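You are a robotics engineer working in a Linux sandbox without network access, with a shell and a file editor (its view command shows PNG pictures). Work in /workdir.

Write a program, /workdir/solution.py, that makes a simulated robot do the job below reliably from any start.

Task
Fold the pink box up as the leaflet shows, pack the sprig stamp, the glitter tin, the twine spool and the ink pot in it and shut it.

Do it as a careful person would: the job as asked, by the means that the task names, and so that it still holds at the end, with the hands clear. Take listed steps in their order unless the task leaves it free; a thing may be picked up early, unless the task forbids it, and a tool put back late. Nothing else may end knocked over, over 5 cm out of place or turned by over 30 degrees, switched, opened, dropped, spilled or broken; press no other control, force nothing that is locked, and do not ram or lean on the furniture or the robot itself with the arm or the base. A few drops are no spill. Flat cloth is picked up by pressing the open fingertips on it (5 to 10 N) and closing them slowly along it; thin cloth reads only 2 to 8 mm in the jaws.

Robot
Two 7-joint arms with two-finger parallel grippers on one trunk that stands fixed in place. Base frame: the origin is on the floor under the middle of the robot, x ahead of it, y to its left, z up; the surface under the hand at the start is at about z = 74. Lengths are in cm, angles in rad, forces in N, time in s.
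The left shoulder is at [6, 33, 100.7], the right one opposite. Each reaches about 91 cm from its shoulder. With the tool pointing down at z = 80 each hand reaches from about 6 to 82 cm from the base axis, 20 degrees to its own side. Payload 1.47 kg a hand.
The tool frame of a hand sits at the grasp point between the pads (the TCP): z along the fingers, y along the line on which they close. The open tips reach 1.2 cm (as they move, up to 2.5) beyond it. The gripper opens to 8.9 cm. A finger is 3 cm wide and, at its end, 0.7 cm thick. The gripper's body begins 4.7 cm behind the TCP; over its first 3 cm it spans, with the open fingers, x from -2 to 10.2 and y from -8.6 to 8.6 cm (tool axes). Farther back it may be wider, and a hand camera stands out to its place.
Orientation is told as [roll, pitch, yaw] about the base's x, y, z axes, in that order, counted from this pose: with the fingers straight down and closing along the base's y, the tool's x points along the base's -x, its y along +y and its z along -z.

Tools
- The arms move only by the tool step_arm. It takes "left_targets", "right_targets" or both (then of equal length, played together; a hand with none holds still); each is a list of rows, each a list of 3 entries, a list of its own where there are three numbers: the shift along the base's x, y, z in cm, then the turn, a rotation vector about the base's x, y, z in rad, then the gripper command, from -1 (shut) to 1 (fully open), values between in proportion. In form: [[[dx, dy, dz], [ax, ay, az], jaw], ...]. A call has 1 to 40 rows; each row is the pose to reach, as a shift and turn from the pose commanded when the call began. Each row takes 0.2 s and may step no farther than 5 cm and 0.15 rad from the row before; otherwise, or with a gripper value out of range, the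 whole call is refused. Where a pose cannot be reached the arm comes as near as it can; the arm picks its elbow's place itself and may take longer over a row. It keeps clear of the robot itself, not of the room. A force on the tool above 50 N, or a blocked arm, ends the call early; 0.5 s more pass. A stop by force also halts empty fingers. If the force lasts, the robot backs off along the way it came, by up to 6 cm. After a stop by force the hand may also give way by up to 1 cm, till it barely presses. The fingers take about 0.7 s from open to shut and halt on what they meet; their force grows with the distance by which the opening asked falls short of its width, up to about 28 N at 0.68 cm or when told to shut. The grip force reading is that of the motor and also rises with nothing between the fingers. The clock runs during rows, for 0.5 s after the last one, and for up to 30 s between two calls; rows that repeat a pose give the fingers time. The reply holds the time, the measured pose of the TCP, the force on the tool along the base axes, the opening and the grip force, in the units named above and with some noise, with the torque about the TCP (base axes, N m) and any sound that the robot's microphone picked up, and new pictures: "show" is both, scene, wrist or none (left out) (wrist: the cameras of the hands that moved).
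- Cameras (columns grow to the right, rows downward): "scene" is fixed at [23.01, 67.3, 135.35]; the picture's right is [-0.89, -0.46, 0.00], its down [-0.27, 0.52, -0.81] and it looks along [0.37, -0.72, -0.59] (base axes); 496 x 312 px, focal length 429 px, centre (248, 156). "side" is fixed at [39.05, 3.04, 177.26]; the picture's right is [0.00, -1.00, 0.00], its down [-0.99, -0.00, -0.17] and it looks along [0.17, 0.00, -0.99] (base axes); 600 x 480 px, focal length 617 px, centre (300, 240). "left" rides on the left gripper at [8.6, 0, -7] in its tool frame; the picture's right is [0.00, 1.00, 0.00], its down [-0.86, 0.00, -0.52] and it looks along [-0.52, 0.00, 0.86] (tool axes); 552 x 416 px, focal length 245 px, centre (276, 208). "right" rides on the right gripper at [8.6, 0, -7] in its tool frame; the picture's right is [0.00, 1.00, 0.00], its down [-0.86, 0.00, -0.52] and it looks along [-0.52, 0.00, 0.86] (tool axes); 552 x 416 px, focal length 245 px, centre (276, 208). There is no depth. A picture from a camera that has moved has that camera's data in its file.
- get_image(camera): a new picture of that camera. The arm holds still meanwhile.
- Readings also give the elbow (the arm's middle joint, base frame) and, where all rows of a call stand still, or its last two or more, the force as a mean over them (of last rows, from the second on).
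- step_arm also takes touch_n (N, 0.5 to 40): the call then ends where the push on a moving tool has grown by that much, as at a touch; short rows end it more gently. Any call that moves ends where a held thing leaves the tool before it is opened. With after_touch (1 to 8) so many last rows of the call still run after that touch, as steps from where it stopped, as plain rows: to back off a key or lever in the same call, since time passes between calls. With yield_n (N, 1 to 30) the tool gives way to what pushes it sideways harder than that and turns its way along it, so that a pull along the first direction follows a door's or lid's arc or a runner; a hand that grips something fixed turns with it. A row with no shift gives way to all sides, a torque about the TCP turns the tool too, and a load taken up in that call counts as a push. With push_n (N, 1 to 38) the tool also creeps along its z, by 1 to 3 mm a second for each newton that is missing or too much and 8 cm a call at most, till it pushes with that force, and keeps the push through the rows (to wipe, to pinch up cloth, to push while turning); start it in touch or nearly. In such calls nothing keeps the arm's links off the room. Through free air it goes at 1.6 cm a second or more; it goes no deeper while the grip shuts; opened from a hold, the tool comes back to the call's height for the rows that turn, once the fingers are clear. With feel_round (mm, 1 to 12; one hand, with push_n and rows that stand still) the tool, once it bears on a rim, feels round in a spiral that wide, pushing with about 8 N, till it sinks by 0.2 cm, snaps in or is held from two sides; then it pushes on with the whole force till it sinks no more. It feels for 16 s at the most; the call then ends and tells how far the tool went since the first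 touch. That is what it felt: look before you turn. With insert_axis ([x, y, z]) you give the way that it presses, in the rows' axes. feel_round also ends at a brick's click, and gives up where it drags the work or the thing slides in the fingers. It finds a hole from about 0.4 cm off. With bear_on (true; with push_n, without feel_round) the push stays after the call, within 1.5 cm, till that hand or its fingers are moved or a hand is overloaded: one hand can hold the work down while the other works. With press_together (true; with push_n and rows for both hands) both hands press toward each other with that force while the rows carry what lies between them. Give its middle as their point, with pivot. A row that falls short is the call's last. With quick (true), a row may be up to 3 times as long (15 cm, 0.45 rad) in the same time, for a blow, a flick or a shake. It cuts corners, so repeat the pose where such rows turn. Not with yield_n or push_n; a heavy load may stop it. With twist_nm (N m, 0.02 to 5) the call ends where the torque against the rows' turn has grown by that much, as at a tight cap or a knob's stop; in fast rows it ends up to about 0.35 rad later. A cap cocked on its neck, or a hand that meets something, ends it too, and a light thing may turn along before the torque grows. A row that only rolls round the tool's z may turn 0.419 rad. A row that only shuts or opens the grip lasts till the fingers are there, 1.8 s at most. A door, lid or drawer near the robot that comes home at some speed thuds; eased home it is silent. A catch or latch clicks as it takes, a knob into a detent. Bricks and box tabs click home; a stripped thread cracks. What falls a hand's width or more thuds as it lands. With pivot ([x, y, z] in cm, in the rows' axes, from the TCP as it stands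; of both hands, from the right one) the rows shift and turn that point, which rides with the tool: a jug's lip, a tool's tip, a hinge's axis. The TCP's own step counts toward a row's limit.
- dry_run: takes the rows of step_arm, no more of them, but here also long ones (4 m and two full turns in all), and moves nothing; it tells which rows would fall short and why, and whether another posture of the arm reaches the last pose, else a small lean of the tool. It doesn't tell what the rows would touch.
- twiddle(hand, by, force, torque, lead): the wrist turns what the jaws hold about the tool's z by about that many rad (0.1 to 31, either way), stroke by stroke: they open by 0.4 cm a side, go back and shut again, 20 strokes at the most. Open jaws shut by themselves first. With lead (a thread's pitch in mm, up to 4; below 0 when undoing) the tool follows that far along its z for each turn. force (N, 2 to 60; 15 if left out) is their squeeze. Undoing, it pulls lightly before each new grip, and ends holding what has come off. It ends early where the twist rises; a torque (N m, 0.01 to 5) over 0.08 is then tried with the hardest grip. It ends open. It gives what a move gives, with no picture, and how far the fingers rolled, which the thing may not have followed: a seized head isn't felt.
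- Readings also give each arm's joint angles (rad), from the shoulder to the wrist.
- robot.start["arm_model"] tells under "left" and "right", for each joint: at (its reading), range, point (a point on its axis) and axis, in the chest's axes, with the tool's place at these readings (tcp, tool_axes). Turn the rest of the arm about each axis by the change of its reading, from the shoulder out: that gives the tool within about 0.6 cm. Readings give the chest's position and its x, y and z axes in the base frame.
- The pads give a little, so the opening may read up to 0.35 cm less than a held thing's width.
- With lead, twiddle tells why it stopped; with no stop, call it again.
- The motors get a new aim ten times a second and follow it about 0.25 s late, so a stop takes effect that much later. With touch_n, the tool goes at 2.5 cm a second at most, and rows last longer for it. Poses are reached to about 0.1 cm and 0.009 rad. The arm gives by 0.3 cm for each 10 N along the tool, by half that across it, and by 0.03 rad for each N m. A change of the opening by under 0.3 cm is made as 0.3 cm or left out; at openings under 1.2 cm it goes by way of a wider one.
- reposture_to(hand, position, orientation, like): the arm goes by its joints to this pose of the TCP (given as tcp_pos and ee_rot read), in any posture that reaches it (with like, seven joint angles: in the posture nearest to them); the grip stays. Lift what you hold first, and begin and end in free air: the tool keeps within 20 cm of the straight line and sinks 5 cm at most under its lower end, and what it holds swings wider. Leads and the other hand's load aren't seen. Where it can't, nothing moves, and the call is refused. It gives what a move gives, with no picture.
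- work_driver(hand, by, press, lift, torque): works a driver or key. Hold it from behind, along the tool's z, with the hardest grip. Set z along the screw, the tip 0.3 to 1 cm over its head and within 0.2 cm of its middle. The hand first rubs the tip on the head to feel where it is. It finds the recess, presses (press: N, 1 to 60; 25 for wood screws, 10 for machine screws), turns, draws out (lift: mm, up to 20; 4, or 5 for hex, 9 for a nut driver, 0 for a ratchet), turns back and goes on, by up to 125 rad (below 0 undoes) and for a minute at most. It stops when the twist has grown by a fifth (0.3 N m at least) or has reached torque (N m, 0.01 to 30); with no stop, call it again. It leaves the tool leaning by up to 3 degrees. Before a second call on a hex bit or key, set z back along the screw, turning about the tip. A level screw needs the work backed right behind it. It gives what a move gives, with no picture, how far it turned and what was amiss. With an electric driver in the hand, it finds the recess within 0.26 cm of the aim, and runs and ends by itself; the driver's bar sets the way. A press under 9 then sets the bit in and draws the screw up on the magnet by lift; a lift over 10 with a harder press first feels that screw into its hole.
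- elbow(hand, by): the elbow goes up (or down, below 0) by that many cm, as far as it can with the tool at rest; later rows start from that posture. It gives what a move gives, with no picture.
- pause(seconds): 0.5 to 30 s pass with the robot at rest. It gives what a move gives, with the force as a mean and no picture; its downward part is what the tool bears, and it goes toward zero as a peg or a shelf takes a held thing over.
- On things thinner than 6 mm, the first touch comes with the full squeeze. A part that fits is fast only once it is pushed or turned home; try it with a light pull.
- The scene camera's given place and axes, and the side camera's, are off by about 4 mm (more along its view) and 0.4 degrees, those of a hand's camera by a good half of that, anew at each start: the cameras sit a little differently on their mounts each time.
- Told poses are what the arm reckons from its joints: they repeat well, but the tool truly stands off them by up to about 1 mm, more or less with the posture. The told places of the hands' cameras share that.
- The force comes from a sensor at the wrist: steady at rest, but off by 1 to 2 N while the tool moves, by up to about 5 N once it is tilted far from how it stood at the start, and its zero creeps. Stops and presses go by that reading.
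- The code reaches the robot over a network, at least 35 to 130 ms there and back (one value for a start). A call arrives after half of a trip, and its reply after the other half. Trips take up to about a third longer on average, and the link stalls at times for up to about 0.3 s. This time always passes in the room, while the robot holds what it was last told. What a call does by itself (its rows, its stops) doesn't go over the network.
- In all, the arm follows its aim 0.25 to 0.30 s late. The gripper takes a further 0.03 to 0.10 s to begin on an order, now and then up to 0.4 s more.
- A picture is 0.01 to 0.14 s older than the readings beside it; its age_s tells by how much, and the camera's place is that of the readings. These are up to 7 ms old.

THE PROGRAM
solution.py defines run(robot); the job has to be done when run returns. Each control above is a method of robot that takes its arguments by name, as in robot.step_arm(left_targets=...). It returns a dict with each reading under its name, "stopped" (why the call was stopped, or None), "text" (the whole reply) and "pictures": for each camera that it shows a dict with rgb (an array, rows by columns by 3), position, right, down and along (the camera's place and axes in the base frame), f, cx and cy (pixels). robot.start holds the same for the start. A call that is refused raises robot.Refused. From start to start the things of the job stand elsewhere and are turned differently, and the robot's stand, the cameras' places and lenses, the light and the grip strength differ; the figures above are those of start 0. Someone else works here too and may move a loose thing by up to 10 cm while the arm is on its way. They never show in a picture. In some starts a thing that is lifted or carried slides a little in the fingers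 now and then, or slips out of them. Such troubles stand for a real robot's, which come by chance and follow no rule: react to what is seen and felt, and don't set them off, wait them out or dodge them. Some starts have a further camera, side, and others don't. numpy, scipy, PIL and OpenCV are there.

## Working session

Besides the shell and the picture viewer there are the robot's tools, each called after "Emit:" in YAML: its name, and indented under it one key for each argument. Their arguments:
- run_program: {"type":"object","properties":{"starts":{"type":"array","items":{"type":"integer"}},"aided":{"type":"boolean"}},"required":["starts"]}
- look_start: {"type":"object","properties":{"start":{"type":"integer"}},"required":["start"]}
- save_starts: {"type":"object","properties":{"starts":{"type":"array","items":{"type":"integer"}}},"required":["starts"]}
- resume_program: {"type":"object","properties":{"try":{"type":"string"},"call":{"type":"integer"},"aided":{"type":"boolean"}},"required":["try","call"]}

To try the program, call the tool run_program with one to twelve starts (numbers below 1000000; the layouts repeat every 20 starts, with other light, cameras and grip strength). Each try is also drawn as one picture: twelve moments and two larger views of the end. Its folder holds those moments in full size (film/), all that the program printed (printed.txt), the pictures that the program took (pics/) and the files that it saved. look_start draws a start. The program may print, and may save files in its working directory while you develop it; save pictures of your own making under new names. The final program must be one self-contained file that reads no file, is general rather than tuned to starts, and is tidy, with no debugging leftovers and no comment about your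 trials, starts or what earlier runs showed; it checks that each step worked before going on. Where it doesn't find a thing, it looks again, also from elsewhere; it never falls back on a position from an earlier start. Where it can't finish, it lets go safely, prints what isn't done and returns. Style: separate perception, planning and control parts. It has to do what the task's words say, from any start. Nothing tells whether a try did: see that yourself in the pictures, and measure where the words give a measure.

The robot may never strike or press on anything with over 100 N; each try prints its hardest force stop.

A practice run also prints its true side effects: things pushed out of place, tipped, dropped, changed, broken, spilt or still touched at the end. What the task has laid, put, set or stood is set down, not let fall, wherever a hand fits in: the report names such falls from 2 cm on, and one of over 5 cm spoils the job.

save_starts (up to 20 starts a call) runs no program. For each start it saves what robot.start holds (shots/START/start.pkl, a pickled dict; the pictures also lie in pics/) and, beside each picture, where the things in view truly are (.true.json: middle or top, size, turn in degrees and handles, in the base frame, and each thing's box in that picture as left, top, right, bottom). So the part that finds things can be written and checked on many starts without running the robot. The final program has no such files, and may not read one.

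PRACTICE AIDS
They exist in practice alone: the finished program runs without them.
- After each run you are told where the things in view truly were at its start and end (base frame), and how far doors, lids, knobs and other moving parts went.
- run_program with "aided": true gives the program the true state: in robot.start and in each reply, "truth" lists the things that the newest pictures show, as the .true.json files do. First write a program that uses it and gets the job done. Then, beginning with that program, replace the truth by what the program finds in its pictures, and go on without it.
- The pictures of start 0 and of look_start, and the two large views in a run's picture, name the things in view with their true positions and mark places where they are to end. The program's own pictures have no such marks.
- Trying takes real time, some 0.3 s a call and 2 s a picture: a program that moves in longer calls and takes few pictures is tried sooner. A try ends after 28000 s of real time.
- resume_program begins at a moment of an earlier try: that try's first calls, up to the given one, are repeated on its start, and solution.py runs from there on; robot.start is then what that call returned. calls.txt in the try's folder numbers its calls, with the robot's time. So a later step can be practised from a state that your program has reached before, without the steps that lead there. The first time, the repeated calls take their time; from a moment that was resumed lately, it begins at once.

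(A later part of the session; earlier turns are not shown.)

Emit:
run_program:
  starts: [3,12,15,10,7,8,18,16]
  aided: true

```text
start 3: the program ran to its end; ended at 727 s after 273 calls; force stops 1, the hardest at 50 N; side effects: none; picture: runs/062_start3/film.png
truly, at the start (base frame, cm): pink box middle [48.9, 0.7, 74.1], turned 9.0 degrees; sprig stamp middle [74.0, -37.1, 75.1], turned 151.0 degrees; pink box inside top [48.8, 0.9, 74.3], turned 9.0 degrees; glitter tin middle [68.0, 3.6, 75.0], turned -170.0 degrees; twine spool middle [54.7, -28.9, 75.0], turned -58.0 degrees; ink pot middle [71.4, 31.8, 75.0], turned 12.0 degrees; pink box back wall middle [47.2, 11.0, 74.1], turned to -0.0 degrees (shut 90.0, open 0.0); pink box lid middle [45.6, 20.8, 74.1], turned to 0.0 degrees (shut 90.0, open 0.0); pink box left back ear middle [36.5, 9.2, 74.1], turned to 0.0 degrees (shut 90.0, open 0.0); pink box left lid wing middle [35.8, 19.5, 74.1], turned to 0.0 degrees (shut 90.0, open 0.0); pink box right back ear middle [58.0, 12.7, 74.1], turned to 0.0 degrees (shut 90.0, open 0.0); pink box right lid wing middle [55.4, 22.6, 74.1], turned to 0.0 degrees (shut 90.0, open 0.0); pink box left side middle [38.1, -1.0, 74.1], turned to 0.0 degrees (shut 90.0, open 0.0); pink box lid flap middle [44.1, 30.1, 74.1], turned to 0.0 degrees (shut 90.0, open 0.0); pink box right side middle [59.6, 2.4, 74.1], turned to 0.0 degrees (shut 90.0, open 0.0); pink box left front ear middle [39.8, -11.6, 74.1], turned to -0.0 degrees (shut 90.0, open 0.0)
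truly, at the end (base frame, cm): pink box middle [54.5, -5.2, 74.1], turned 3.0 degrees; sprig stamp middle [74.0, -37.1, 75.1], turned 151.0 degrees; pink box inside top [54.5, -5.0, 74.3], turned 3.0 degrees; glitter tin middle [42.0, 41.6, 75.0], turned -170.0 degrees; twine spool middle [54.2, -35.7, 75.0], turned -57.0 degrees; ink pot middle [66.0, 41.5, 75.1], turned 12.0 degrees; pink box lid flap middle [52.9, 24.3, 77.8], turned to 0.1 degrees (shut 90.0, open 0.0); pink box left lid wing middle [43.5, 14.7, 76.3], turned to 0.3 degrees (shut 90.0, open 0.0); pink box left front ear middle [49.1, -13.3, 76.5], turned to 89.6 degrees (shut 90.0, open 0.0); pink box wall top middle [54.9, -13.0, 78.7], turned to 87.7 degrees (shut 90.0, open 0.0); pink box lid middle [53.4, 15.0, 76.2], turned to -0.4 degrees (shut 90.0, open 0.0); pink box front wall middle [54.9, -13.3, 76.4], turned to 89.3 degrees (shut 90.0, open 0.0); pink box inner wall middle [54.9, -12.6, 76.5], turned to 91.4 degrees (shut 90.0, open 0.0); pink box left side middle [45.8, -5.6, 76.4], turned to 89.0 degrees (shut 90.0, open 0.0); pink box right front ear middle [60.7, -12.7, 76.5], turned to 89.6 degrees (shut 90.0, open 0.0); pink box right lid wing middle [63.2, 15.7, 76.7], turned to 14.6 degrees (shut 90.0, open 0.0)
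truly, parts that move: pink box back wall turns from 90 (shut) to 0 (open) degrees: -0 at the start, -0.1 to 28.9 on the way, 10 at the end; pink box lid turns from 90 (shut) to 0 (open) degrees: 0 at the start, -0.9 to 1.9 on the way, -0.4 at the end; pink box left back ear turns from 90 (shut) to 0 (open) degrees: 0 at the start, 0 to 151.6 on the way, 86.1 at the end; pink box left lid wing turns from 90 (shut) to 0 (open) degrees: 0 at the start, 0 to 0.3 on the way, 0.3 at the end; pink box right back ear turns from 90 (shut) to 0 (open) degrees: 0 at the start, 0 to 149.2 on the way, 83.3 at the end; pink box right lid wing turns from 90 (shut) to 0 (open) degrees: 0 at the start, 0 to 23.7 on the way, 14.6 at the end; pink box left side turns from 90 (shut) to 0 (open) degrees: 0 at the start, 0 to 92.1 on the way, 89 at the end; pink box lid flap turns from 90 (shut) to 0 (open) degrees: 0 at the start, 0 to 0.1 on the way, 0.1 at the end
Could not fold the wings and the flap up yet: stopped in row 12 (right hand): the force on the tool passed its limit at 50 N (the readings are from after the stop); the commanded pose is now the measured one
Could not fold the wings and the flap up yet: the far wing does not come up
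Could not fold the wings and the flap up yet: the far wing does not come up
Could not fold the wings and the flap up yet: the far wing does not come up
end call 273 t 727 views 62

start 12: the program ran to its end; ended at 921 s after 410 calls; force stops 0; side effects: none; picture: runs/062_start12/film.png
truly, at the start (base frame, cm): pink box middle [41.0, 4.2, 74.1], turned -175.0 degrees; sprig stamp middle [56.5, -31.7, 75.1], turned -47.0 degrees; pink box inside top [41.1, 4.0, 74.3], turned -175.0 degrees; glitter tin middle [38.3, 29.3, 75.0], turned -52.0 degrees; twine spool middle [70.1, -28.7, 75.0], turned -1.0 degrees; ink pot middle [63.0, 28.6, 75.0], turned -55.0 degrees; pink box wall top middle [39.9, 17.2, 74.1], turned to -0.0 degrees (shut 90.0, open 0.0); pink box front wall middle [40.1, 14.6, 74.1], turned to -0.0 degrees (shut 90.0, open 0.0); pink box inner wall middle [39.6, 19.7, 74.1], turned to 0.0 degrees (shut 90.0, open 0.0); pink box left front ear middle [50.9, 15.8, 74.1], turned to -0.0 degrees (shut 90.0, open 0.0); pink box left side middle [51.9, 5.2, 74.1], turned to 0.0 degrees (shut 90.0, open 0.0); pink box right front ear middle [29.2, 13.9, 74.1], turned to -0.0 degrees (shut 90.0, open 0.0); pink box lid middle [42.9, -16.0, 74.1], turned to 0.0 degrees (shut 90.0, open 0.0); pink box right side middle [30.2, 3.2, 74.1], turned to 0.0 degrees (shut 90.0, open 0.0); pink box left lid wing middle [52.8, -15.4, 74.1], turned to 0.0 degrees (shut 90.0, open 0.0); pink box lid flap middle [43.7, -25.4, 74.1], turned to 0.0 degrees (shut 90.0, open 0.0)
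truly, at the end (base frame, cm): pink box middle [46.5, 7.9, 74.1], turned -179.0 degrees; sprig stamp middle [50.3, 5.1, 75.4], turned -178.0 degrees; pink box inside top [46.5, 7.7, 74.3], turned -179.0 degrees; glitter tin middle [42.5, 3.9, 75.3], turned -9.0 degrees; pink box wall top middle [46.3, 15.7, 78.7], turned to 87.0 degrees (shut 90.0, open 0.0); pink box right front ear middle [40.5, 15.6, 76.4], turned to 89.6 degrees (shut 90.0, open 0.0); pink box front wall middle [46.3, 16.1, 76.4], turned to 89.3 degrees (shut 90.0, open 0.0); pink box inner wall middle [46.4, 15.4, 76.5], turned to 92.1 degrees (shut 90.0, open 0.0); pink box lid flap middle [46.4, 14.9, 76.3], turned to 84.9 degrees (shut 90.0, open 0.0); pink box left front ear middle [52.2, 15.8, 76.4], turned to 89.6 degrees (shut 90.0, open 0.0); pink box lid middle [46.5, 7.2, 78.4], turned to 94.7 degrees (shut 90.0, open 0.0); pink box right side middle [37.8, 7.7, 76.4], turned to 89.5 degrees (shut 90.0, open 0.0); pink box right lid wing middle [38.5, 7.3, 76.6], turned to 96.0 degrees (shut 90.0, open 0.0); pink box left lid wing middle [54.7, 7.6, 76.6], turned to 89.4 degrees (shut 90.0, open 0.0); pink box left side middle [55.2, 8.0, 76.4], turned to 89.5 degrees (shut 90.0, open 0.0); pink box right back ear middle [40.5, -0.1, 76.4], turned to 89.4 degrees (shut 90.0, open 0.0)
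truly, parts that move: pink box wall top turns from 90 (shut) to 0 (open) degrees: -0 at the start, -0 to 94.5 on the way, 87 at the end; pink box front wall turns from 90 (shut) to 0 (open) degrees: -0 at the start, -0 to 90.5 on the way, 89.3 at the end; pink box inner wall turns from 90 (shut) to 0 (open) degrees: 0 at the start, -1.5 to 111.6 on the way, 92.1 at the end; pink box left front ear turns from 90 (shut) to 0 (open) degrees: -0 at the start, -0 to 152.1 on the way, 89.6 at the end; pink box left side turns from 90 (shut) to 0 (open) degrees: 0 at the start, 0 to 92 on the way, 89.5 at the end; pink box right front ear turns from 90 (shut) to 0 (open) degrees: -0 at the start, -0 to 150.2 on the way, 89.6 at the end; pink box lid turns from 90 (shut) to 0 (open) degrees: 0 at the start, -0.9 to 94.7 on the way, 94.7 at the end; pink box right side turns from 90 (shut) to 0 (open) degrees: 0 at the start, 0 to 92.1 on the way, 89.5 at the end
Could not pack the items yet: stopped in row 7 (left hand): the held thing left the tool; the commanded pose is now the measured one
Could not pack the items yet: stopped in row 8 (right hand): the held thing left the tool; the commanded pose is now the measured one
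The box is folded, packed and shut.
end call 410 t 921 views 97

start 15: the program ran to its end; ended at 943 s after 386 calls; force stops 0; side effects: none; picture: runs/062_start15/film.png
truly, at the start (base frame, cm): pink box middle [43.3, -9.5, 74.1], turned -15.0 degrees; sprig stamp middle [73.8, -35.5, 75.1], turned 130.0 degrees; pink box inside top [43.4, -9.3, 74.3], turned -15.0 degrees; glitter tin middle [65.5, 24.0, 75.0], turned 121.0 degrees; twine spool middle [40.3, -34.8, 75.0], turned 122.0 degrees; ink pot middle [34.9, 27.0, 75.0], turned 45.0 degrees; pink box right front ear middle [51.1, -22.6, 74.1], turned to -0.0 degrees (shut 90.0, open 0.0); pink box inner wall middle [39.3, -24.5, 74.1], turned to 0.0 degrees (shut 90.0, open 0.0); pink box wall top middle [40.0, -22.1, 74.1], turned to -0.0 degrees (shut 90.0, open 0.0); pink box front wall middle [40.7, -19.6, 74.1], turned to -0.0 degrees (shut 90.0, open 0.0); pink box right side middle [53.9, -12.3, 74.1], turned to 0.0 degrees (shut 90.0, open 0.0); pink box left front ear middle [30.1, -17.0, 74.1], turned to -0.0 degrees (shut 90.0, open 0.0); pink box left lid wing middle [39.0, 13.0, 74.1], turned to 0.0 degrees (shut 90.0, open 0.0); pink box left side middle [32.8, -6.7, 74.1], turned to 0.0 degrees (shut 90.0, open 0.0); pink box left back ear middle [35.5, 3.3, 74.1], turned to 0.0 degrees (shut 90.0, open 0.0); pink box lid middle [48.5, 10.2, 74.1], turned to 0.0 degrees (shut 90.0, open 0.0)
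truly, at the end (base frame, cm): pink box middle [45.3, -6.9, 74.1], turned 0.0 degrees; sprig stamp middle [73.8, -35.5, 75.1], turned 130.0 degrees; pink box inside top [45.3, -6.7, 74.3], turned 0.0 degrees; glitter tin middle [66.2, 35.9, 75.0], turned 121.0 degrees; twine spool middle [42.1, -9.7, 75.3], turned 71.0 degrees; ink pot middle [31.5, 37.3, 75.1], turned 45.0 degrees; pink box lid flap middle [45.2, 15.9, 89.5], turned to 39.9 degrees (shut 90.0, open 0.0); pink box left lid wing middle [37.1, 9.2, 83.9], turned to 91.9 degrees (shut 90.0, open 0.0); pink box lid middle [45.2, 10.2, 82.5], turned to 0.2 degrees (shut 90.0, open 0.0); pink box wall top middle [45.4, -14.7, 78.7], turned to 85.7 degrees (shut 90.0, open 0.0); pink box right lid wing middle [53.3, 9.2, 83.9], turned to 95.1 degrees (shut 90.0, open 0.0); pink box left front ear middle [39.5, -14.8, 76.5], turned to 89.6 degrees (shut 90.0, open 0.0); pink box front wall middle [45.4, -15.1, 76.4], turned to 89.4 degrees (shut 90.0, open 0.0); pink box inner wall middle [45.3, -14.4, 76.5], turned to 93.3 degrees (shut 90.0, open 0.0); pink box right front ear middle [51.2, -14.7, 76.5], turned to 89.6 degrees (shut 90.0, open 0.0); pink box left side middle [36.6, -6.9, 76.4], turned to 88.9 degrees (shut 90.0, open 0.0)
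truly, parts that move: pink box right front ear turns from 90 (shut) to 0 (open) degrees: -0 at the start, -0 to 151.6 on the way, 89.6 at the end; pink box inner wall turns from 90 (shut) to 0 (open) degrees: 0 at the start, -1.5 to 114.3 on the way, 93.3 at the end; pink box wall top turns from 90 (shut) to 0 (open) degrees: -0 at the start, -0 to 93.9 on the way, 85.7 at the end; pink box front wall turns from 90 (shut) to 0 (open) degrees: -0 at the start, -0 to 90.5 on the way, 89.4 at the end; pink box right side turns from 90 (shut) to 0 (open) degrees: 0 at the start, 0 to 92 on the way, 88.9 at the end; pink box left front ear turns from 90 (shut) to 0 (open) degrees: -0 at the start, -0 to 151.4 on the way, 89.6 at the end; pink box left lid wing turns from 90 (shut) to 0 (open) degrees: 0 at the start, 0 to 153.8 on the way, 91.9 at the end; pink box left side turns from 90 (shut) to 0 (open) degrees: 0 at the start, 0 to 92 on the way, 88.9 at the end
Could not raise the sides and roll the front wall in yet: a side has got away
Could not pack the items yet: no grasp reaches the sprig stamp
Could not pack the items yet: no grasp reaches the sprig stamp
Could not pack the items yet: no grasp reaches the sprig stamp
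end call 386 t 943 views 98

start 10: the program ran to its end; ended at 165 s after 110 calls; force stops 0; side effects: none; picture: runs/062_start10/film.png
truly, at the start (base frame, cm): pink box middle [56.8, 12.9, 74.1], turned -177.0 degrees; sprig stamp middle [67.4, -38.0, 75.1], turned -50.0 degrees; pink box inside top [56.8, 12.7, 74.3], turned -177.0 degrees; glitter tin middle [60.8, 41.2, 75.0], turned -101.0 degrees; twine spool middle [68.7, -28.4, 75.0], turned -7.0 degrees; ink pot middle [93.1, 31.7, 75.0], turned -117.0 degrees; pink box right lid wing middle [48.1, -8.3, 74.1], turned to 0.0 degrees (shut 90.0, open 0.0); pink box lid flap middle [58.5, -16.8, 74.1], turned to 0.0 degrees (shut 90.0, open 0.0); pink box lid middle [58.0, -7.4, 74.1], turned to 0.0 degrees (shut 90.0, open 0.0); pink box right back ear middle [46.5, 1.9, 74.1], turned to 0.0 degrees (shut 90.0, open 0.0); pink box back wall middle [57.4, 2.5, 74.1], turned to -0.0 degrees (shut 90.0, open 0.0); pink box right front ear middle [45.2, 22.9, 74.1], turned to -0.0 degrees (shut 90.0, open 0.0); pink box left lid wing middle [67.9, -7.1, 74.1], turned to 0.0 degrees (shut 90.0, open 0.0); pink box right side middle [45.9, 12.2, 74.1], turned to 0.0 degrees (shut 90.0, open 0.0); pink box wall top middle [56.0, 25.9, 74.1], turned to -0.0 degrees (shut 90.0, open 0.0); pink box front wall middle [56.1, 23.3, 74.1], turned to -0.0 degrees (shut 90.0, open 0.0)
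truly, at the end (base frame, cm): pink box middle [56.8, 12.9, 74.1], turned -177.0 degrees; sprig stamp middle [66.3, -38.5, 75.1], turned -50.0 degrees; pink box inside top [56.8, 12.7, 74.3], turned -177.0 degrees; glitter tin middle [60.8, 41.2, 75.0], turned -101.0 degrees; twine spool middle [68.5, -29.1, 75.0], turned -7.0 degrees; ink pot middle [93.1, 31.7, 75.0], turned -117.0 degrees; pink box right front ear middle [45.2, 22.9, 74.1], turned to -0.0 degrees (shut 90.0, open 0.0); pink box right side middle [45.9, 12.2, 74.1], turned to 0.0 degrees (shut 90.0, open 0.0); pink box inner wall middle [55.8, 28.4, 74.1], turned to 0.0 degrees (shut 90.0, open 0.0); pink box wall top middle [56.0, 25.9, 74.1], turned to -0.0 degrees (shut 90.0, open 0.0); pink box front wall middle [56.1, 23.3, 74.1], turned to -0.0 degrees (shut 90.0, open 0.0); pink box right lid wing middle [48.1, -8.3, 74.1], turned to 0.0 degrees (shut 90.0, open 0.0); pink box lid flap middle [58.5, -16.8, 74.1], turned to 0.0 degrees (shut 90.0, open 0.0); pink box right back ear middle [46.5, 1.9, 74.1], turned to 0.0 degrees (shut 90.0, open 0.0); pink box lid middle [58.0, -7.4, 74.1], turned to 0.0 degrees (shut 90.0, open 0.0); pink box left front ear middle [67.0, 24.2, 74.1], turned to -0.0 degrees (shut 90.0, open 0.0)
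truly, parts that move: pink box right lid wing turns from 90 (shut) to 0 (open) degrees: 0 at the start, 0 to 0 on the way, 0 at the end; pink box lid flap turns from 90 (shut) to 0 (open) degrees: 0 at the start, 0 to 0 on the way, 0 at the end; pink box lid turns from 90 (shut) to 0 (open) degrees: 0 at the start, 0 to 0 on the way, 0 at the end; pink box right back ear turns from 90 (shut) to 0 (open) degrees: 0 at the start, 0 to 0 on the way, 0 at the end; pink box back wall turns from 90 (shut) to 0 (open) degrees: -0 at the start, -0 to -0 on the way, -0 at the end; pink box right front ear turns from 90 (shut) to 0 (open) degrees: -0 at the start, -0 to -0 on the way, -0 at the end; pink box left lid wing turns from 90 (shut) to 0 (open) degrees: 0 at the start, 0 to 0 on the way, 0 at the end; pink box right side turns from 90 (shut) to 0 (open) degrees: 0 at the start, 0 to 0 on the way, 0 at the end
Could not lay the blank square yet: there is no free place for the twine spool
Could not lay the blank square yet: there is no free place for the twine spool
Could not lay the blank square yet: there is no free place for the twine spool
Could not lay the blank square yet: there is no free place for the twine spool
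end call 110 t 164 views 22

start 7: the program ran to its end; ended at 638 s after 348 calls; force stops 0; side effects: none; picture: runs/062_start7/film.png
truly, at the start (base frame, cm): pink box middle [39.0, -2.5, 74.1], turned 173.0 degrees; sprig stamp middle [56.5, 0.8, 75.1], turned 175.0 degrees; pink box inside top [39.0, -2.7, 74.3], turned 173.0 degrees; glitter tin middle [60.8, 34.0, 75.0], turned -115.0 degrees; twine spool middle [52.6, -20.1, 75.0], turned 68.0 degrees; ink pot middle [45.7, 31.7, 75.0], turned 129.0 degrees; pink box inner wall middle [41.0, 12.9, 74.1], turned to 0.0 degrees (shut 90.0, open 0.0); pink box wall top middle [40.6, 10.4, 74.1], turned to -0.0 degrees (shut 90.0, open 0.0); pink box front wall middle [40.3, 7.8, 74.1], turned to -0.0 degrees (shut 90.0, open 0.0); pink box left front ear middle [51.2, 6.7, 74.1], turned to -0.0 degrees (shut 90.0, open 0.0); pink box back wall middle [37.7, -12.8, 74.1], turned to -0.0 degrees (shut 90.0, open 0.0); pink box right front ear middle [29.5, 9.5, 74.1], turned to -0.0 degrees (shut 90.0, open 0.0); pink box right back ear middle [26.9, -11.4, 74.1], turned to 0.0 degrees (shut 90.0, open 0.0); pink box lid middle [36.5, -22.7, 74.1], turned to 0.0 degrees (shut 90.0, open 0.0); pink box left back ear middle [48.5, -14.2, 74.1], turned to 0.0 degrees (shut 90.0, open 0.0); pink box right side middle [28.2, -1.1, 74.1], turned to 0.0 degrees (shut 90.0, open 0.0)
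truly, at the end (base frame, cm): pink box middle [40.1, 6.6, 74.2], turned 179.0 degrees; sprig stamp middle [39.7, 38.7, 75.1], turned 172.0 degrees; pink box inside top [40.1, 6.4, 74.3], turned 179.0 degrees; glitter tin middle [60.8, 34.0, 75.0], turned -115.0 degrees; twine spool middle [64.6, -26.9, 75.0], turned 67.0 degrees; ink pot middle [50.3, 35.9, 75.1], turned 129.0 degrees; pink box right lid wing middle [30.0, -13.9, 74.2], turned to 0.0 degrees (shut 90.0, open 0.0); pink box lid middle [39.9, -13.7, 74.1], turned to 0.1 degrees (shut 90.0, open 0.0); pink box right back ear middle [33.9, -1.2, 76.4], turned to 89.0 degrees (shut 90.0, open 0.0); pink box lid flap middle [39.8, -23.2, 74.2], turned to 0.0 degrees (shut 90.0, open 0.0); pink box back wall middle [40.0, -3.8, 74.2], turned to -0.1 degrees (shut 90.0, open 0.0); pink box left back ear middle [46.2, -1.3, 76.4], turned to 89.5 degrees (shut 90.0, open 0.0); pink box left lid wing middle [49.8, -14.1, 74.2], turned to 0.0 degrees (shut 90.0, open 0.0); pink box right side middle [31.5, 6.7, 76.4], turned to 89.5 degrees (shut 90.0, open 0.0); pink box wall top middle [40.2, 14.5, 78.6], turned to 93.1 degrees (shut 90.0, open 0.0); pink box front wall middle [40.2, 14.8, 76.4], turned to 89.4 degrees (shut 90.0, open 0.0)
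truly, parts that move: pink box inner wall turns from 90 (shut) to 0 (open) degrees: 0 at the start, -1.5 to 111.5 on the way, 86 at the end; pink box wall top turns from 90 (shut) to 0 (open) degrees: -0 at the start, -0 to 94.6 on the way, 93.1 at the end; pink box front wall turns from 90 (shut) to 0 (open) degrees: -0 at the start, -0 to 90.2 on the way, 89.4 at the end; pink box left front ear turns from 90 (shut) to 0 (open) degrees: -0 at the start, -0 to 151.2 on the way, 89.6 at the end; pink box back wall turns from 90 (shut) to 0 (open) degrees: -0 at the start, -0.3 to -0 on the way, -0.1 at the end; pink box right front ear turns from 90 (shut) to 0 (open) degrees: -0 at the start, -0 to 151.3 on the way, 89.6 at the end; pink box right back ear turns from 90 (shut) to 0 (open) degrees: 0 at the start, 0 to 149.3 on the way, 89 at the end; pink box lid turns from 90 (shut) to 0 (open) degrees: 0 at the start, 0 to 0.1 on the way, 0.1 at the end
Could not raise the sides and roll the front wall in yet: a hand does not reach that far
While drawing back: a hand does not reach that far
While drawing back: a hand does not reach that far
Could not raise the sides and roll the front wall in yet: a hand does not reach that far
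While drawing back: a hand does not reach that far
While drawing back: a hand does not reach that far
Could not raise the sides and roll the front wall in yet: a hand does not reach that far
While drawing back: a hand does not reach that far
While drawing back: a hand does not reach that far
Could not raise the sides and roll the front wall in yet: a hand does not reach that far
While drawing back: a hand does not reach that far
While drawing back: a hand does not reach that far
Not done: raise the sides and roll the front wall in; fold the wings and the flap up; raise the back wall; pack the items; shut the lid
end call 348 t 638 views 42

start 8: the program ran to its end; ended at 966 s after 394 calls; force stops 0; side effects: none; picture: runs/062_start8/film.png
truly, at the start (base frame, cm): pink box middle [46.4, 11.1, 74.1], turned 143.0 degrees; sprig stamp middle [60.8, -29.8, 75.1], turned 123.0 degrees; pink box inside top [46.3, 11.0, 74.3], turned 143.0 degrees; glitter tin middle [74.5, 34.5, 75.0], turned 6.0 degrees; twine spool middle [45.4, -23.0, 75.0], turned -50.0 degrees; ink pot middle [60.5, 29.6, 75.0], turned -115.0 degrees; pink box right front ear middle [44.2, 26.2, 74.1], turned to -0.0 degrees (shut 90.0, open 0.0); pink box wall top middle [54.3, 21.5, 74.1], turned to -0.0 degrees (shut 90.0, open 0.0); pink box front wall middle [52.7, 19.4, 74.1], turned to -0.0 degrees (shut 90.0, open 0.0); pink box inner wall middle [55.8, 23.5, 74.1], turned to 0.0 degrees (shut 90.0, open 0.0); pink box right side middle [37.7, 17.7, 74.1], turned to 0.0 degrees (shut 90.0, open 0.0); pink box left lid wing middle [41.9, -11.3, 74.1], turned to 0.0 degrees (shut 90.0, open 0.0); pink box lid middle [34.2, -5.1, 74.1], turned to -0.0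 degrees (shut 90.0, open 0.0); pink box left front ear middle [61.6, 13.0, 74.1], turned to -0.0 degrees (shut 90.0, open 0.0); pink box lid flap middle [28.5, -12.7, 74.1], turned to 0.0 degrees (shut 90.0, open 0.0); pink box left back ear middle [48.9, -3.7, 74.1], turned to 0.0 degrees (shut 90.0, open 0.0)
truly, at the end (base frame, cm): pink box middle [49.8, 6.1, 74.1], turned 179.0 degrees; sprig stamp middle [53.2, 3.3, 75.4], turned 178.0 degrees; pink box inside top [49.8, 5.9, 74.3], turned 179.0 degrees; glitter tin middle [46.3, 3.0, 75.3], turned 62.0 degrees; twine spool middle [46.3, 9.0, 75.3], turned -100.0 degrees; pink box wall top middle [50.0, 13.9, 78.7], turned to 86.6 degrees (shut 90.0, open 0.0); pink box right front ear middle [44.2, 14.0, 76.4], turned to 89.6 degrees (shut 90.0, open 0.0); pink box front wall middle [50.0, 14.3, 76.4], turned to 89.4 degrees (shut 90.0, open 0.0); pink box inner wall middle [50.0, 13.6, 76.5], turned to 92.5 degrees (shut 90.0, open 0.0); pink box lid flap middle [50.0, 13.1, 76.3], turned to 85.0 degrees (shut 90.0, open 0.0); pink box left front ear middle [55.8, 13.8, 76.4], turned to 89.6 degrees (shut 90.0, open 0.0); pink box right side middle [41.2, 6.2, 76.4], turned to 89.5 degrees (shut 90.0, open 0.0); pink box lid middle [49.8, 5.4, 78.4], turned to 94.6 degrees (shut 90.0, open 0.0); pink box right lid wing middle [41.7, 5.8, 76.7], turned to 92.8 degrees (shut 90.0, open 0.0); pink box right back ear middle [43.6, -1.6, 76.4], turned to 89.5 degrees (shut 90.0, open 0.0); pink box back wall middle [49.7, -2.2, 76.4], turned to 87.4 degrees (shut 90.0, open 0.0)
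truly, parts that move: pink box right front ear turns from 90 (shut) to 0 (open) degrees: -0 at the start, -0 to 151.5 on the way, 89.6 at the end; pink box wall top turns from 90 (shut) to 0 (open) degrees: -0 at the start, -0 to 94 on the way, 86.6 at the end; pink box front wall turns from 90 (shut) to 0 (open) degrees: -0 at the start, -0 to 90.6 on the way, 89.4 at the end; pink box inner wall turns from 90 (shut) to 0 (open) degrees: 0 at the start, -1.5 to 114 on the way, 92.5 at the end; pink box right side turns from 90 (shut) to 0 (open) degrees: 0 at the start, 0 to 92 on the way, 89.5 at the end; pink box left lid wing turns from 90 (shut) to 0 (open) degrees: 0 at the start, 0 to 157.4 on the way, 93.6 at the end; pink box lid turns from 90 (shut) to 0 (open) degrees: -0 at the start, -0.9 to 94.6 on the way, 94.6 at the end; pink box left front ear turns from 90 (shut) to 0 (open) degrees: -0 at the start, -0 to 151.4 on the way, 89.6 at the end
The box is folded, packed and shut.
end call 394 t 966 views 97

start 18: the program ran to its end; ended at 928 s after 391 calls; force stops 0; side effects: none; picture: runs/062_start18/film.png
truly, at the start (base frame, cm): pink box middle [56.9, 2.7, 74.1], turned -1.0 degrees; sprig stamp middle [51.1, -21.6, 75.1], turned -43.0 degrees; pink box inside top [56.9, 2.9, 74.3], turned -1.0 degrees; glitter tin middle [64.2, 42.8, 75.0], turned 75.0 degrees; twine spool middle [60.4, -42.9, 75.0], turned 80.0 degrees; ink pot middle [72.1, 37.4, 75.0], turned -126.0 degrees; pink box left front ear middle [45.9, -7.8, 74.1], turned to -0.0 degrees (shut 90.0, open 0.0); pink box inner wall middle [56.8, -12.8, 74.1], turned to 0.0 degrees (shut 90.0, open 0.0); pink box wall top middle [56.8, -10.3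, 74.1], turned to -0.0 degrees (shut 90.0, open 0.0); pink box front wall middle [56.8, -7.7, 74.1], turned to -0.0 degrees (shut 90.0, open 0.0); pink box left side middle [46.0, 2.8, 74.1], turned to 0.0 degrees (shut 90.0, open 0.0); pink box left back ear middle [46.2, 13.2, 74.1], turned to 0.0 degrees (shut 90.0, open 0.0); pink box left lid wing middle [47.2, 23.4, 74.1], turned to 0.0 degrees (shut 90.0, open 0.0); pink box back wall middle [57.1, 13.1, 74.1], turned to -0.0 degrees (shut 90.0, open 0.0); pink box right front ear middle [67.7, -8.1, 74.1], turned to -0.0 degrees (shut 90.0, open 0.0); pink box lid middle [57.2, 23.0, 74.1], turned to 0.0 degrees (shut 90.0, open 0.0)
truly, at the end (base frame, cm): pink box middle [55.7, -4.7, 74.1], turned 1.0 degrees; sprig stamp middle [59.1, -1.6, 75.4], turned -178.0 degrees; pink box inside top [55.7, -4.5, 74.3], turned 1.0 degrees; glitter tin middle [51.7, -2.0, 75.3], turned 126.0 degrees; twine spool middle [52.2, -7.5, 75.3], turned 32.0 degrees; ink pot middle [59.2, -7.4, 75.4], turned -80.0 degrees; pink box left front ear middle [50.0, -12.6, 76.4], turned to 89.6 degrees (shut 90.0, open 0.0); pink box wall top middle [55.8, -12.5, 78.7], turned to 84.9 degrees (shut 90.0, open 0.0); pink box front wall middle [55.8, -12.9, 76.4], turned to 89.4 degrees (shut 90.0, open 0.0); pink box inner wall middle [55.8, -12.2, 76.5], turned to 94.2 degrees (shut 90.0, open 0.0); pink box lid flap middle [55.8, -11.7, 76.4], turned to 85.2 degrees (shut 90.0, open 0.0); pink box left side middle [47.0, -4.9, 76.4], turned to 89.4 degrees (shut 90.0, open 0.0); pink box left lid wing middle [47.5, -4.4, 76.7], turned to 92.1 degrees (shut 90.0, open 0.0); pink box lid middle [55.6, -4.0, 78.4], turned to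 94.4 degrees (shut 90.0, open 0.0); pink box left back ear middle [49.4, 3.0, 76.4], turned to 89.5 degrees (shut 90.0, open 0.0); pink box right front ear middle [61.6, -12.4, 76.4], turned to 89.6 degrees (shut 90.0, open 0.0)
truly, parts that move: pink box left front ear turns from 90 (shut) to 0 (open) degrees: -0 at the start, -0 to 150.6 on the way, 89.6 at the end; pink box inner wall turns from 90 (shut) to 0 (open) degrees: 0 at the start, -1.5 to 115.7 on the way, 94.2 at the end; pink box wall top turns from 90 (shut) to 0 (open) degrees: -0 at the start, -0 to 93.7 on the way, 84.9 at the end; pink box front wall turns from 90 (shut) to 0 (open) degrees: -0 at the start, -0 to 90.6 on the way, 89.4 at the end; pink box left side turns from 90 (shut) to 0 (open) degrees: 0 at the start, 0 to 92 on the way, 89.4 at the end; pink box left back ear turns from 90 (shut) to 0 (open) degrees: 0 at the start, 0 to 150.4 on the way, 89.5 at the end; pink box left lid wing turns from 90 (shut) to 0 (open) degrees: 0 at the start, 0 to 155.1 on the way, 92.1 at the end; pink box back wall turns from 90 (shut) to 0 (open) degrees: -0 at the start, -0.1 to 90.6 on the way, 87.3 at the end
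Could not raise the sides and roll the front wall in yet: the inner wall has sprung out
The box is folded, packed and shut.
end call 391 t 928 views 95

start 16: the program ran to its end; ended at 1050 s after 498 calls; force stops 0; side effects: none; picture: runs/062_start16/film.png
truly, at the start (base frame, cm): pink box middle [51.3, 2.7, 74.1], turned -151.0 degrees; sprig stamp middle [53.0, -34.4, 75.1], turned 39.0 degrees; pink box inside top [51.4, 2.6, 74.3], turned -151.0 degrees; glitter tin middle [62.7, 27.7, 75.0], turned -153.0 degrees; twine spool middle [82.8, -28.2, 75.0], turned -1.0 degrees; ink pot middle [56.0, 34.1, 75.0], turned 1.0 degrees; pink box right back ear middle [46.8, -11.6, 74.1], turned to 0.0 degrees (shut 90.0, open 0.0); pink box right lid wing middle [52.7, -20.1, 74.1], turned to 0.0 degrees (shut 90.0, open 0.0); pink box back wall middle [56.4, -6.4, 74.1], turned to -0.0 degrees (shut 90.0, open 0.0); pink box lid middle [61.2, -15.0, 74.1], turned to 0.0 degrees (shut 90.0, open 0.0); pink box right side middle [41.8, -2.6, 74.1], turned to 0.0 degrees (shut 90.0, open 0.0); pink box inner wall middle [43.8, 16.3, 74.1], turned to 0.0 degrees (shut 90.0, open 0.0); pink box wall top middle [45.0, 14.1, 74.1], turned to -0.0 degrees (shut 90.0, open 0.0); pink box lid flap middle [65.8, -23.3, 74.1], turned to 0.0 degrees (shut 90.0, open 0.0); pink box front wall middle [46.3, 11.8, 74.1], turned to -0.0 degrees (shut 90.0, open 0.0); pink box right front ear middle [36.6, 6.8, 74.1], turned to -0.0 degrees (shut 90.0, open 0.0)
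truly, at the end (base frame, cm): pink box middle [56.0, 7.4, 74.1], turned -180.0 degrees; pink box inside top [56.0, 7.3, 74.3], turned -180.0 degrees; glitter tin middle [52.2, 4.6, 75.3], turned -98.0 degrees; twine spool middle [52.5, 10.6, 75.3], turned -49.0 degrees; ink pot middle [59.5, 10.7, 75.4], turned 60.0 degrees; pink box right front ear middle [50.2, 15.3, 76.4], turned to 89.6 degrees (shut 90.0, open 0.0); pink box wall top middle [56.0, 15.3, 78.7], turned to 88.0 degrees (shut 90.0, open 0.0); pink box front wall middle [56.0, 15.6, 76.4], turned to 89.4 degrees (shut 90.0, open 0.0); pink box inner wall middle [56.0, 14.9, 76.5], turned to 92.2 degrees (shut 90.0, open 0.0); pink box lid flap middle [56.0, 14.5, 76.2], turned to 84.0 degrees (shut 90.0, open 0.0); pink box right side middle [47.3, 7.4, 76.4], turned to 89.5 degrees (shut 90.0, open 0.0); pink box right lid wing middle [47.9, 7.0, 76.6], turned to 93.6 degrees (shut 90.0, open 0.0); pink box lid middle [56.0, 6.8, 78.3], turned to 94.3 degrees (shut 90.0, open 0.0); pink box left front ear middle [61.8, 15.3, 76.4], turned to 89.6 degrees (shut 90.0, open 0.0); pink box right back ear middle [49.9, -0.4, 76.4], turned to 89.4 degrees (shut 90.0, open 0.0)
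truly, parts that move: pink box right back ear turns from 90 (shut) to 0 (open) degrees: 0 at the start, 0 to 150.9 on the way, 89.4 at the end; pink box right lid wing turns from 90 (shut) to 0 (open) degrees: 0 at the start, 0 to 157.7 on the way, 93.6 at the end; pink box back wall turns from 90 (shut) to 0 (open) degrees: -0 at the start, -0.1 to 90.6 on the way, 87.6 at the end; pink box lid turns from 90 (shut) to 0 (open) degrees: 0 at the start, -0.8 to 95 on the way, 94.3 at the end; pink box right side turns from 90 (shut) to 0 (open) degrees: 0 at the start, 0 to 92 on the way, 89.5 at the end; pink box inner wall turns from 90 (shut) to 0 (open) degrees: 0 at the start, -1.4 to 112 on the way, 92.2 at the end; pink box wall top turns from 90 (shut) to 0 (open) degrees: -0 at the start, -0 to 93.7 on the way, 88 at the end; pink box lid flap turns from 90 (shut) to 0 (open) degrees: 0 at the start, 0 to 118.1 on the way, 84 at the end
Could not pack the items yet: the fingers did not close on the twine spool
Could not shut the lid yet: the lid has not stayed shut
Could not shut the lid yet: the fingers did not close on the front wall
Could not shut the lid yet: the fingers did not close on the front wall
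end call 498 t 1050 views 112
```

```bash
cd /workdir; wc -l src/*; ls runs | tail -12
```

```text
  237 src/a_geometry.py
  384 src/b_perception.py
  179 src/c_planning.py
  363 src/d_folding.py
  157 src/e_control.py
  111 src/f_bench.py
  139 src/g_items.py
  455 src/h_job.py
 2025 total
058_start9
059_start0
060_start0
061_start0
062_start10
062_start12
062_start15
062_start16
062_start18
062_start3
062_start7
062_start8
```

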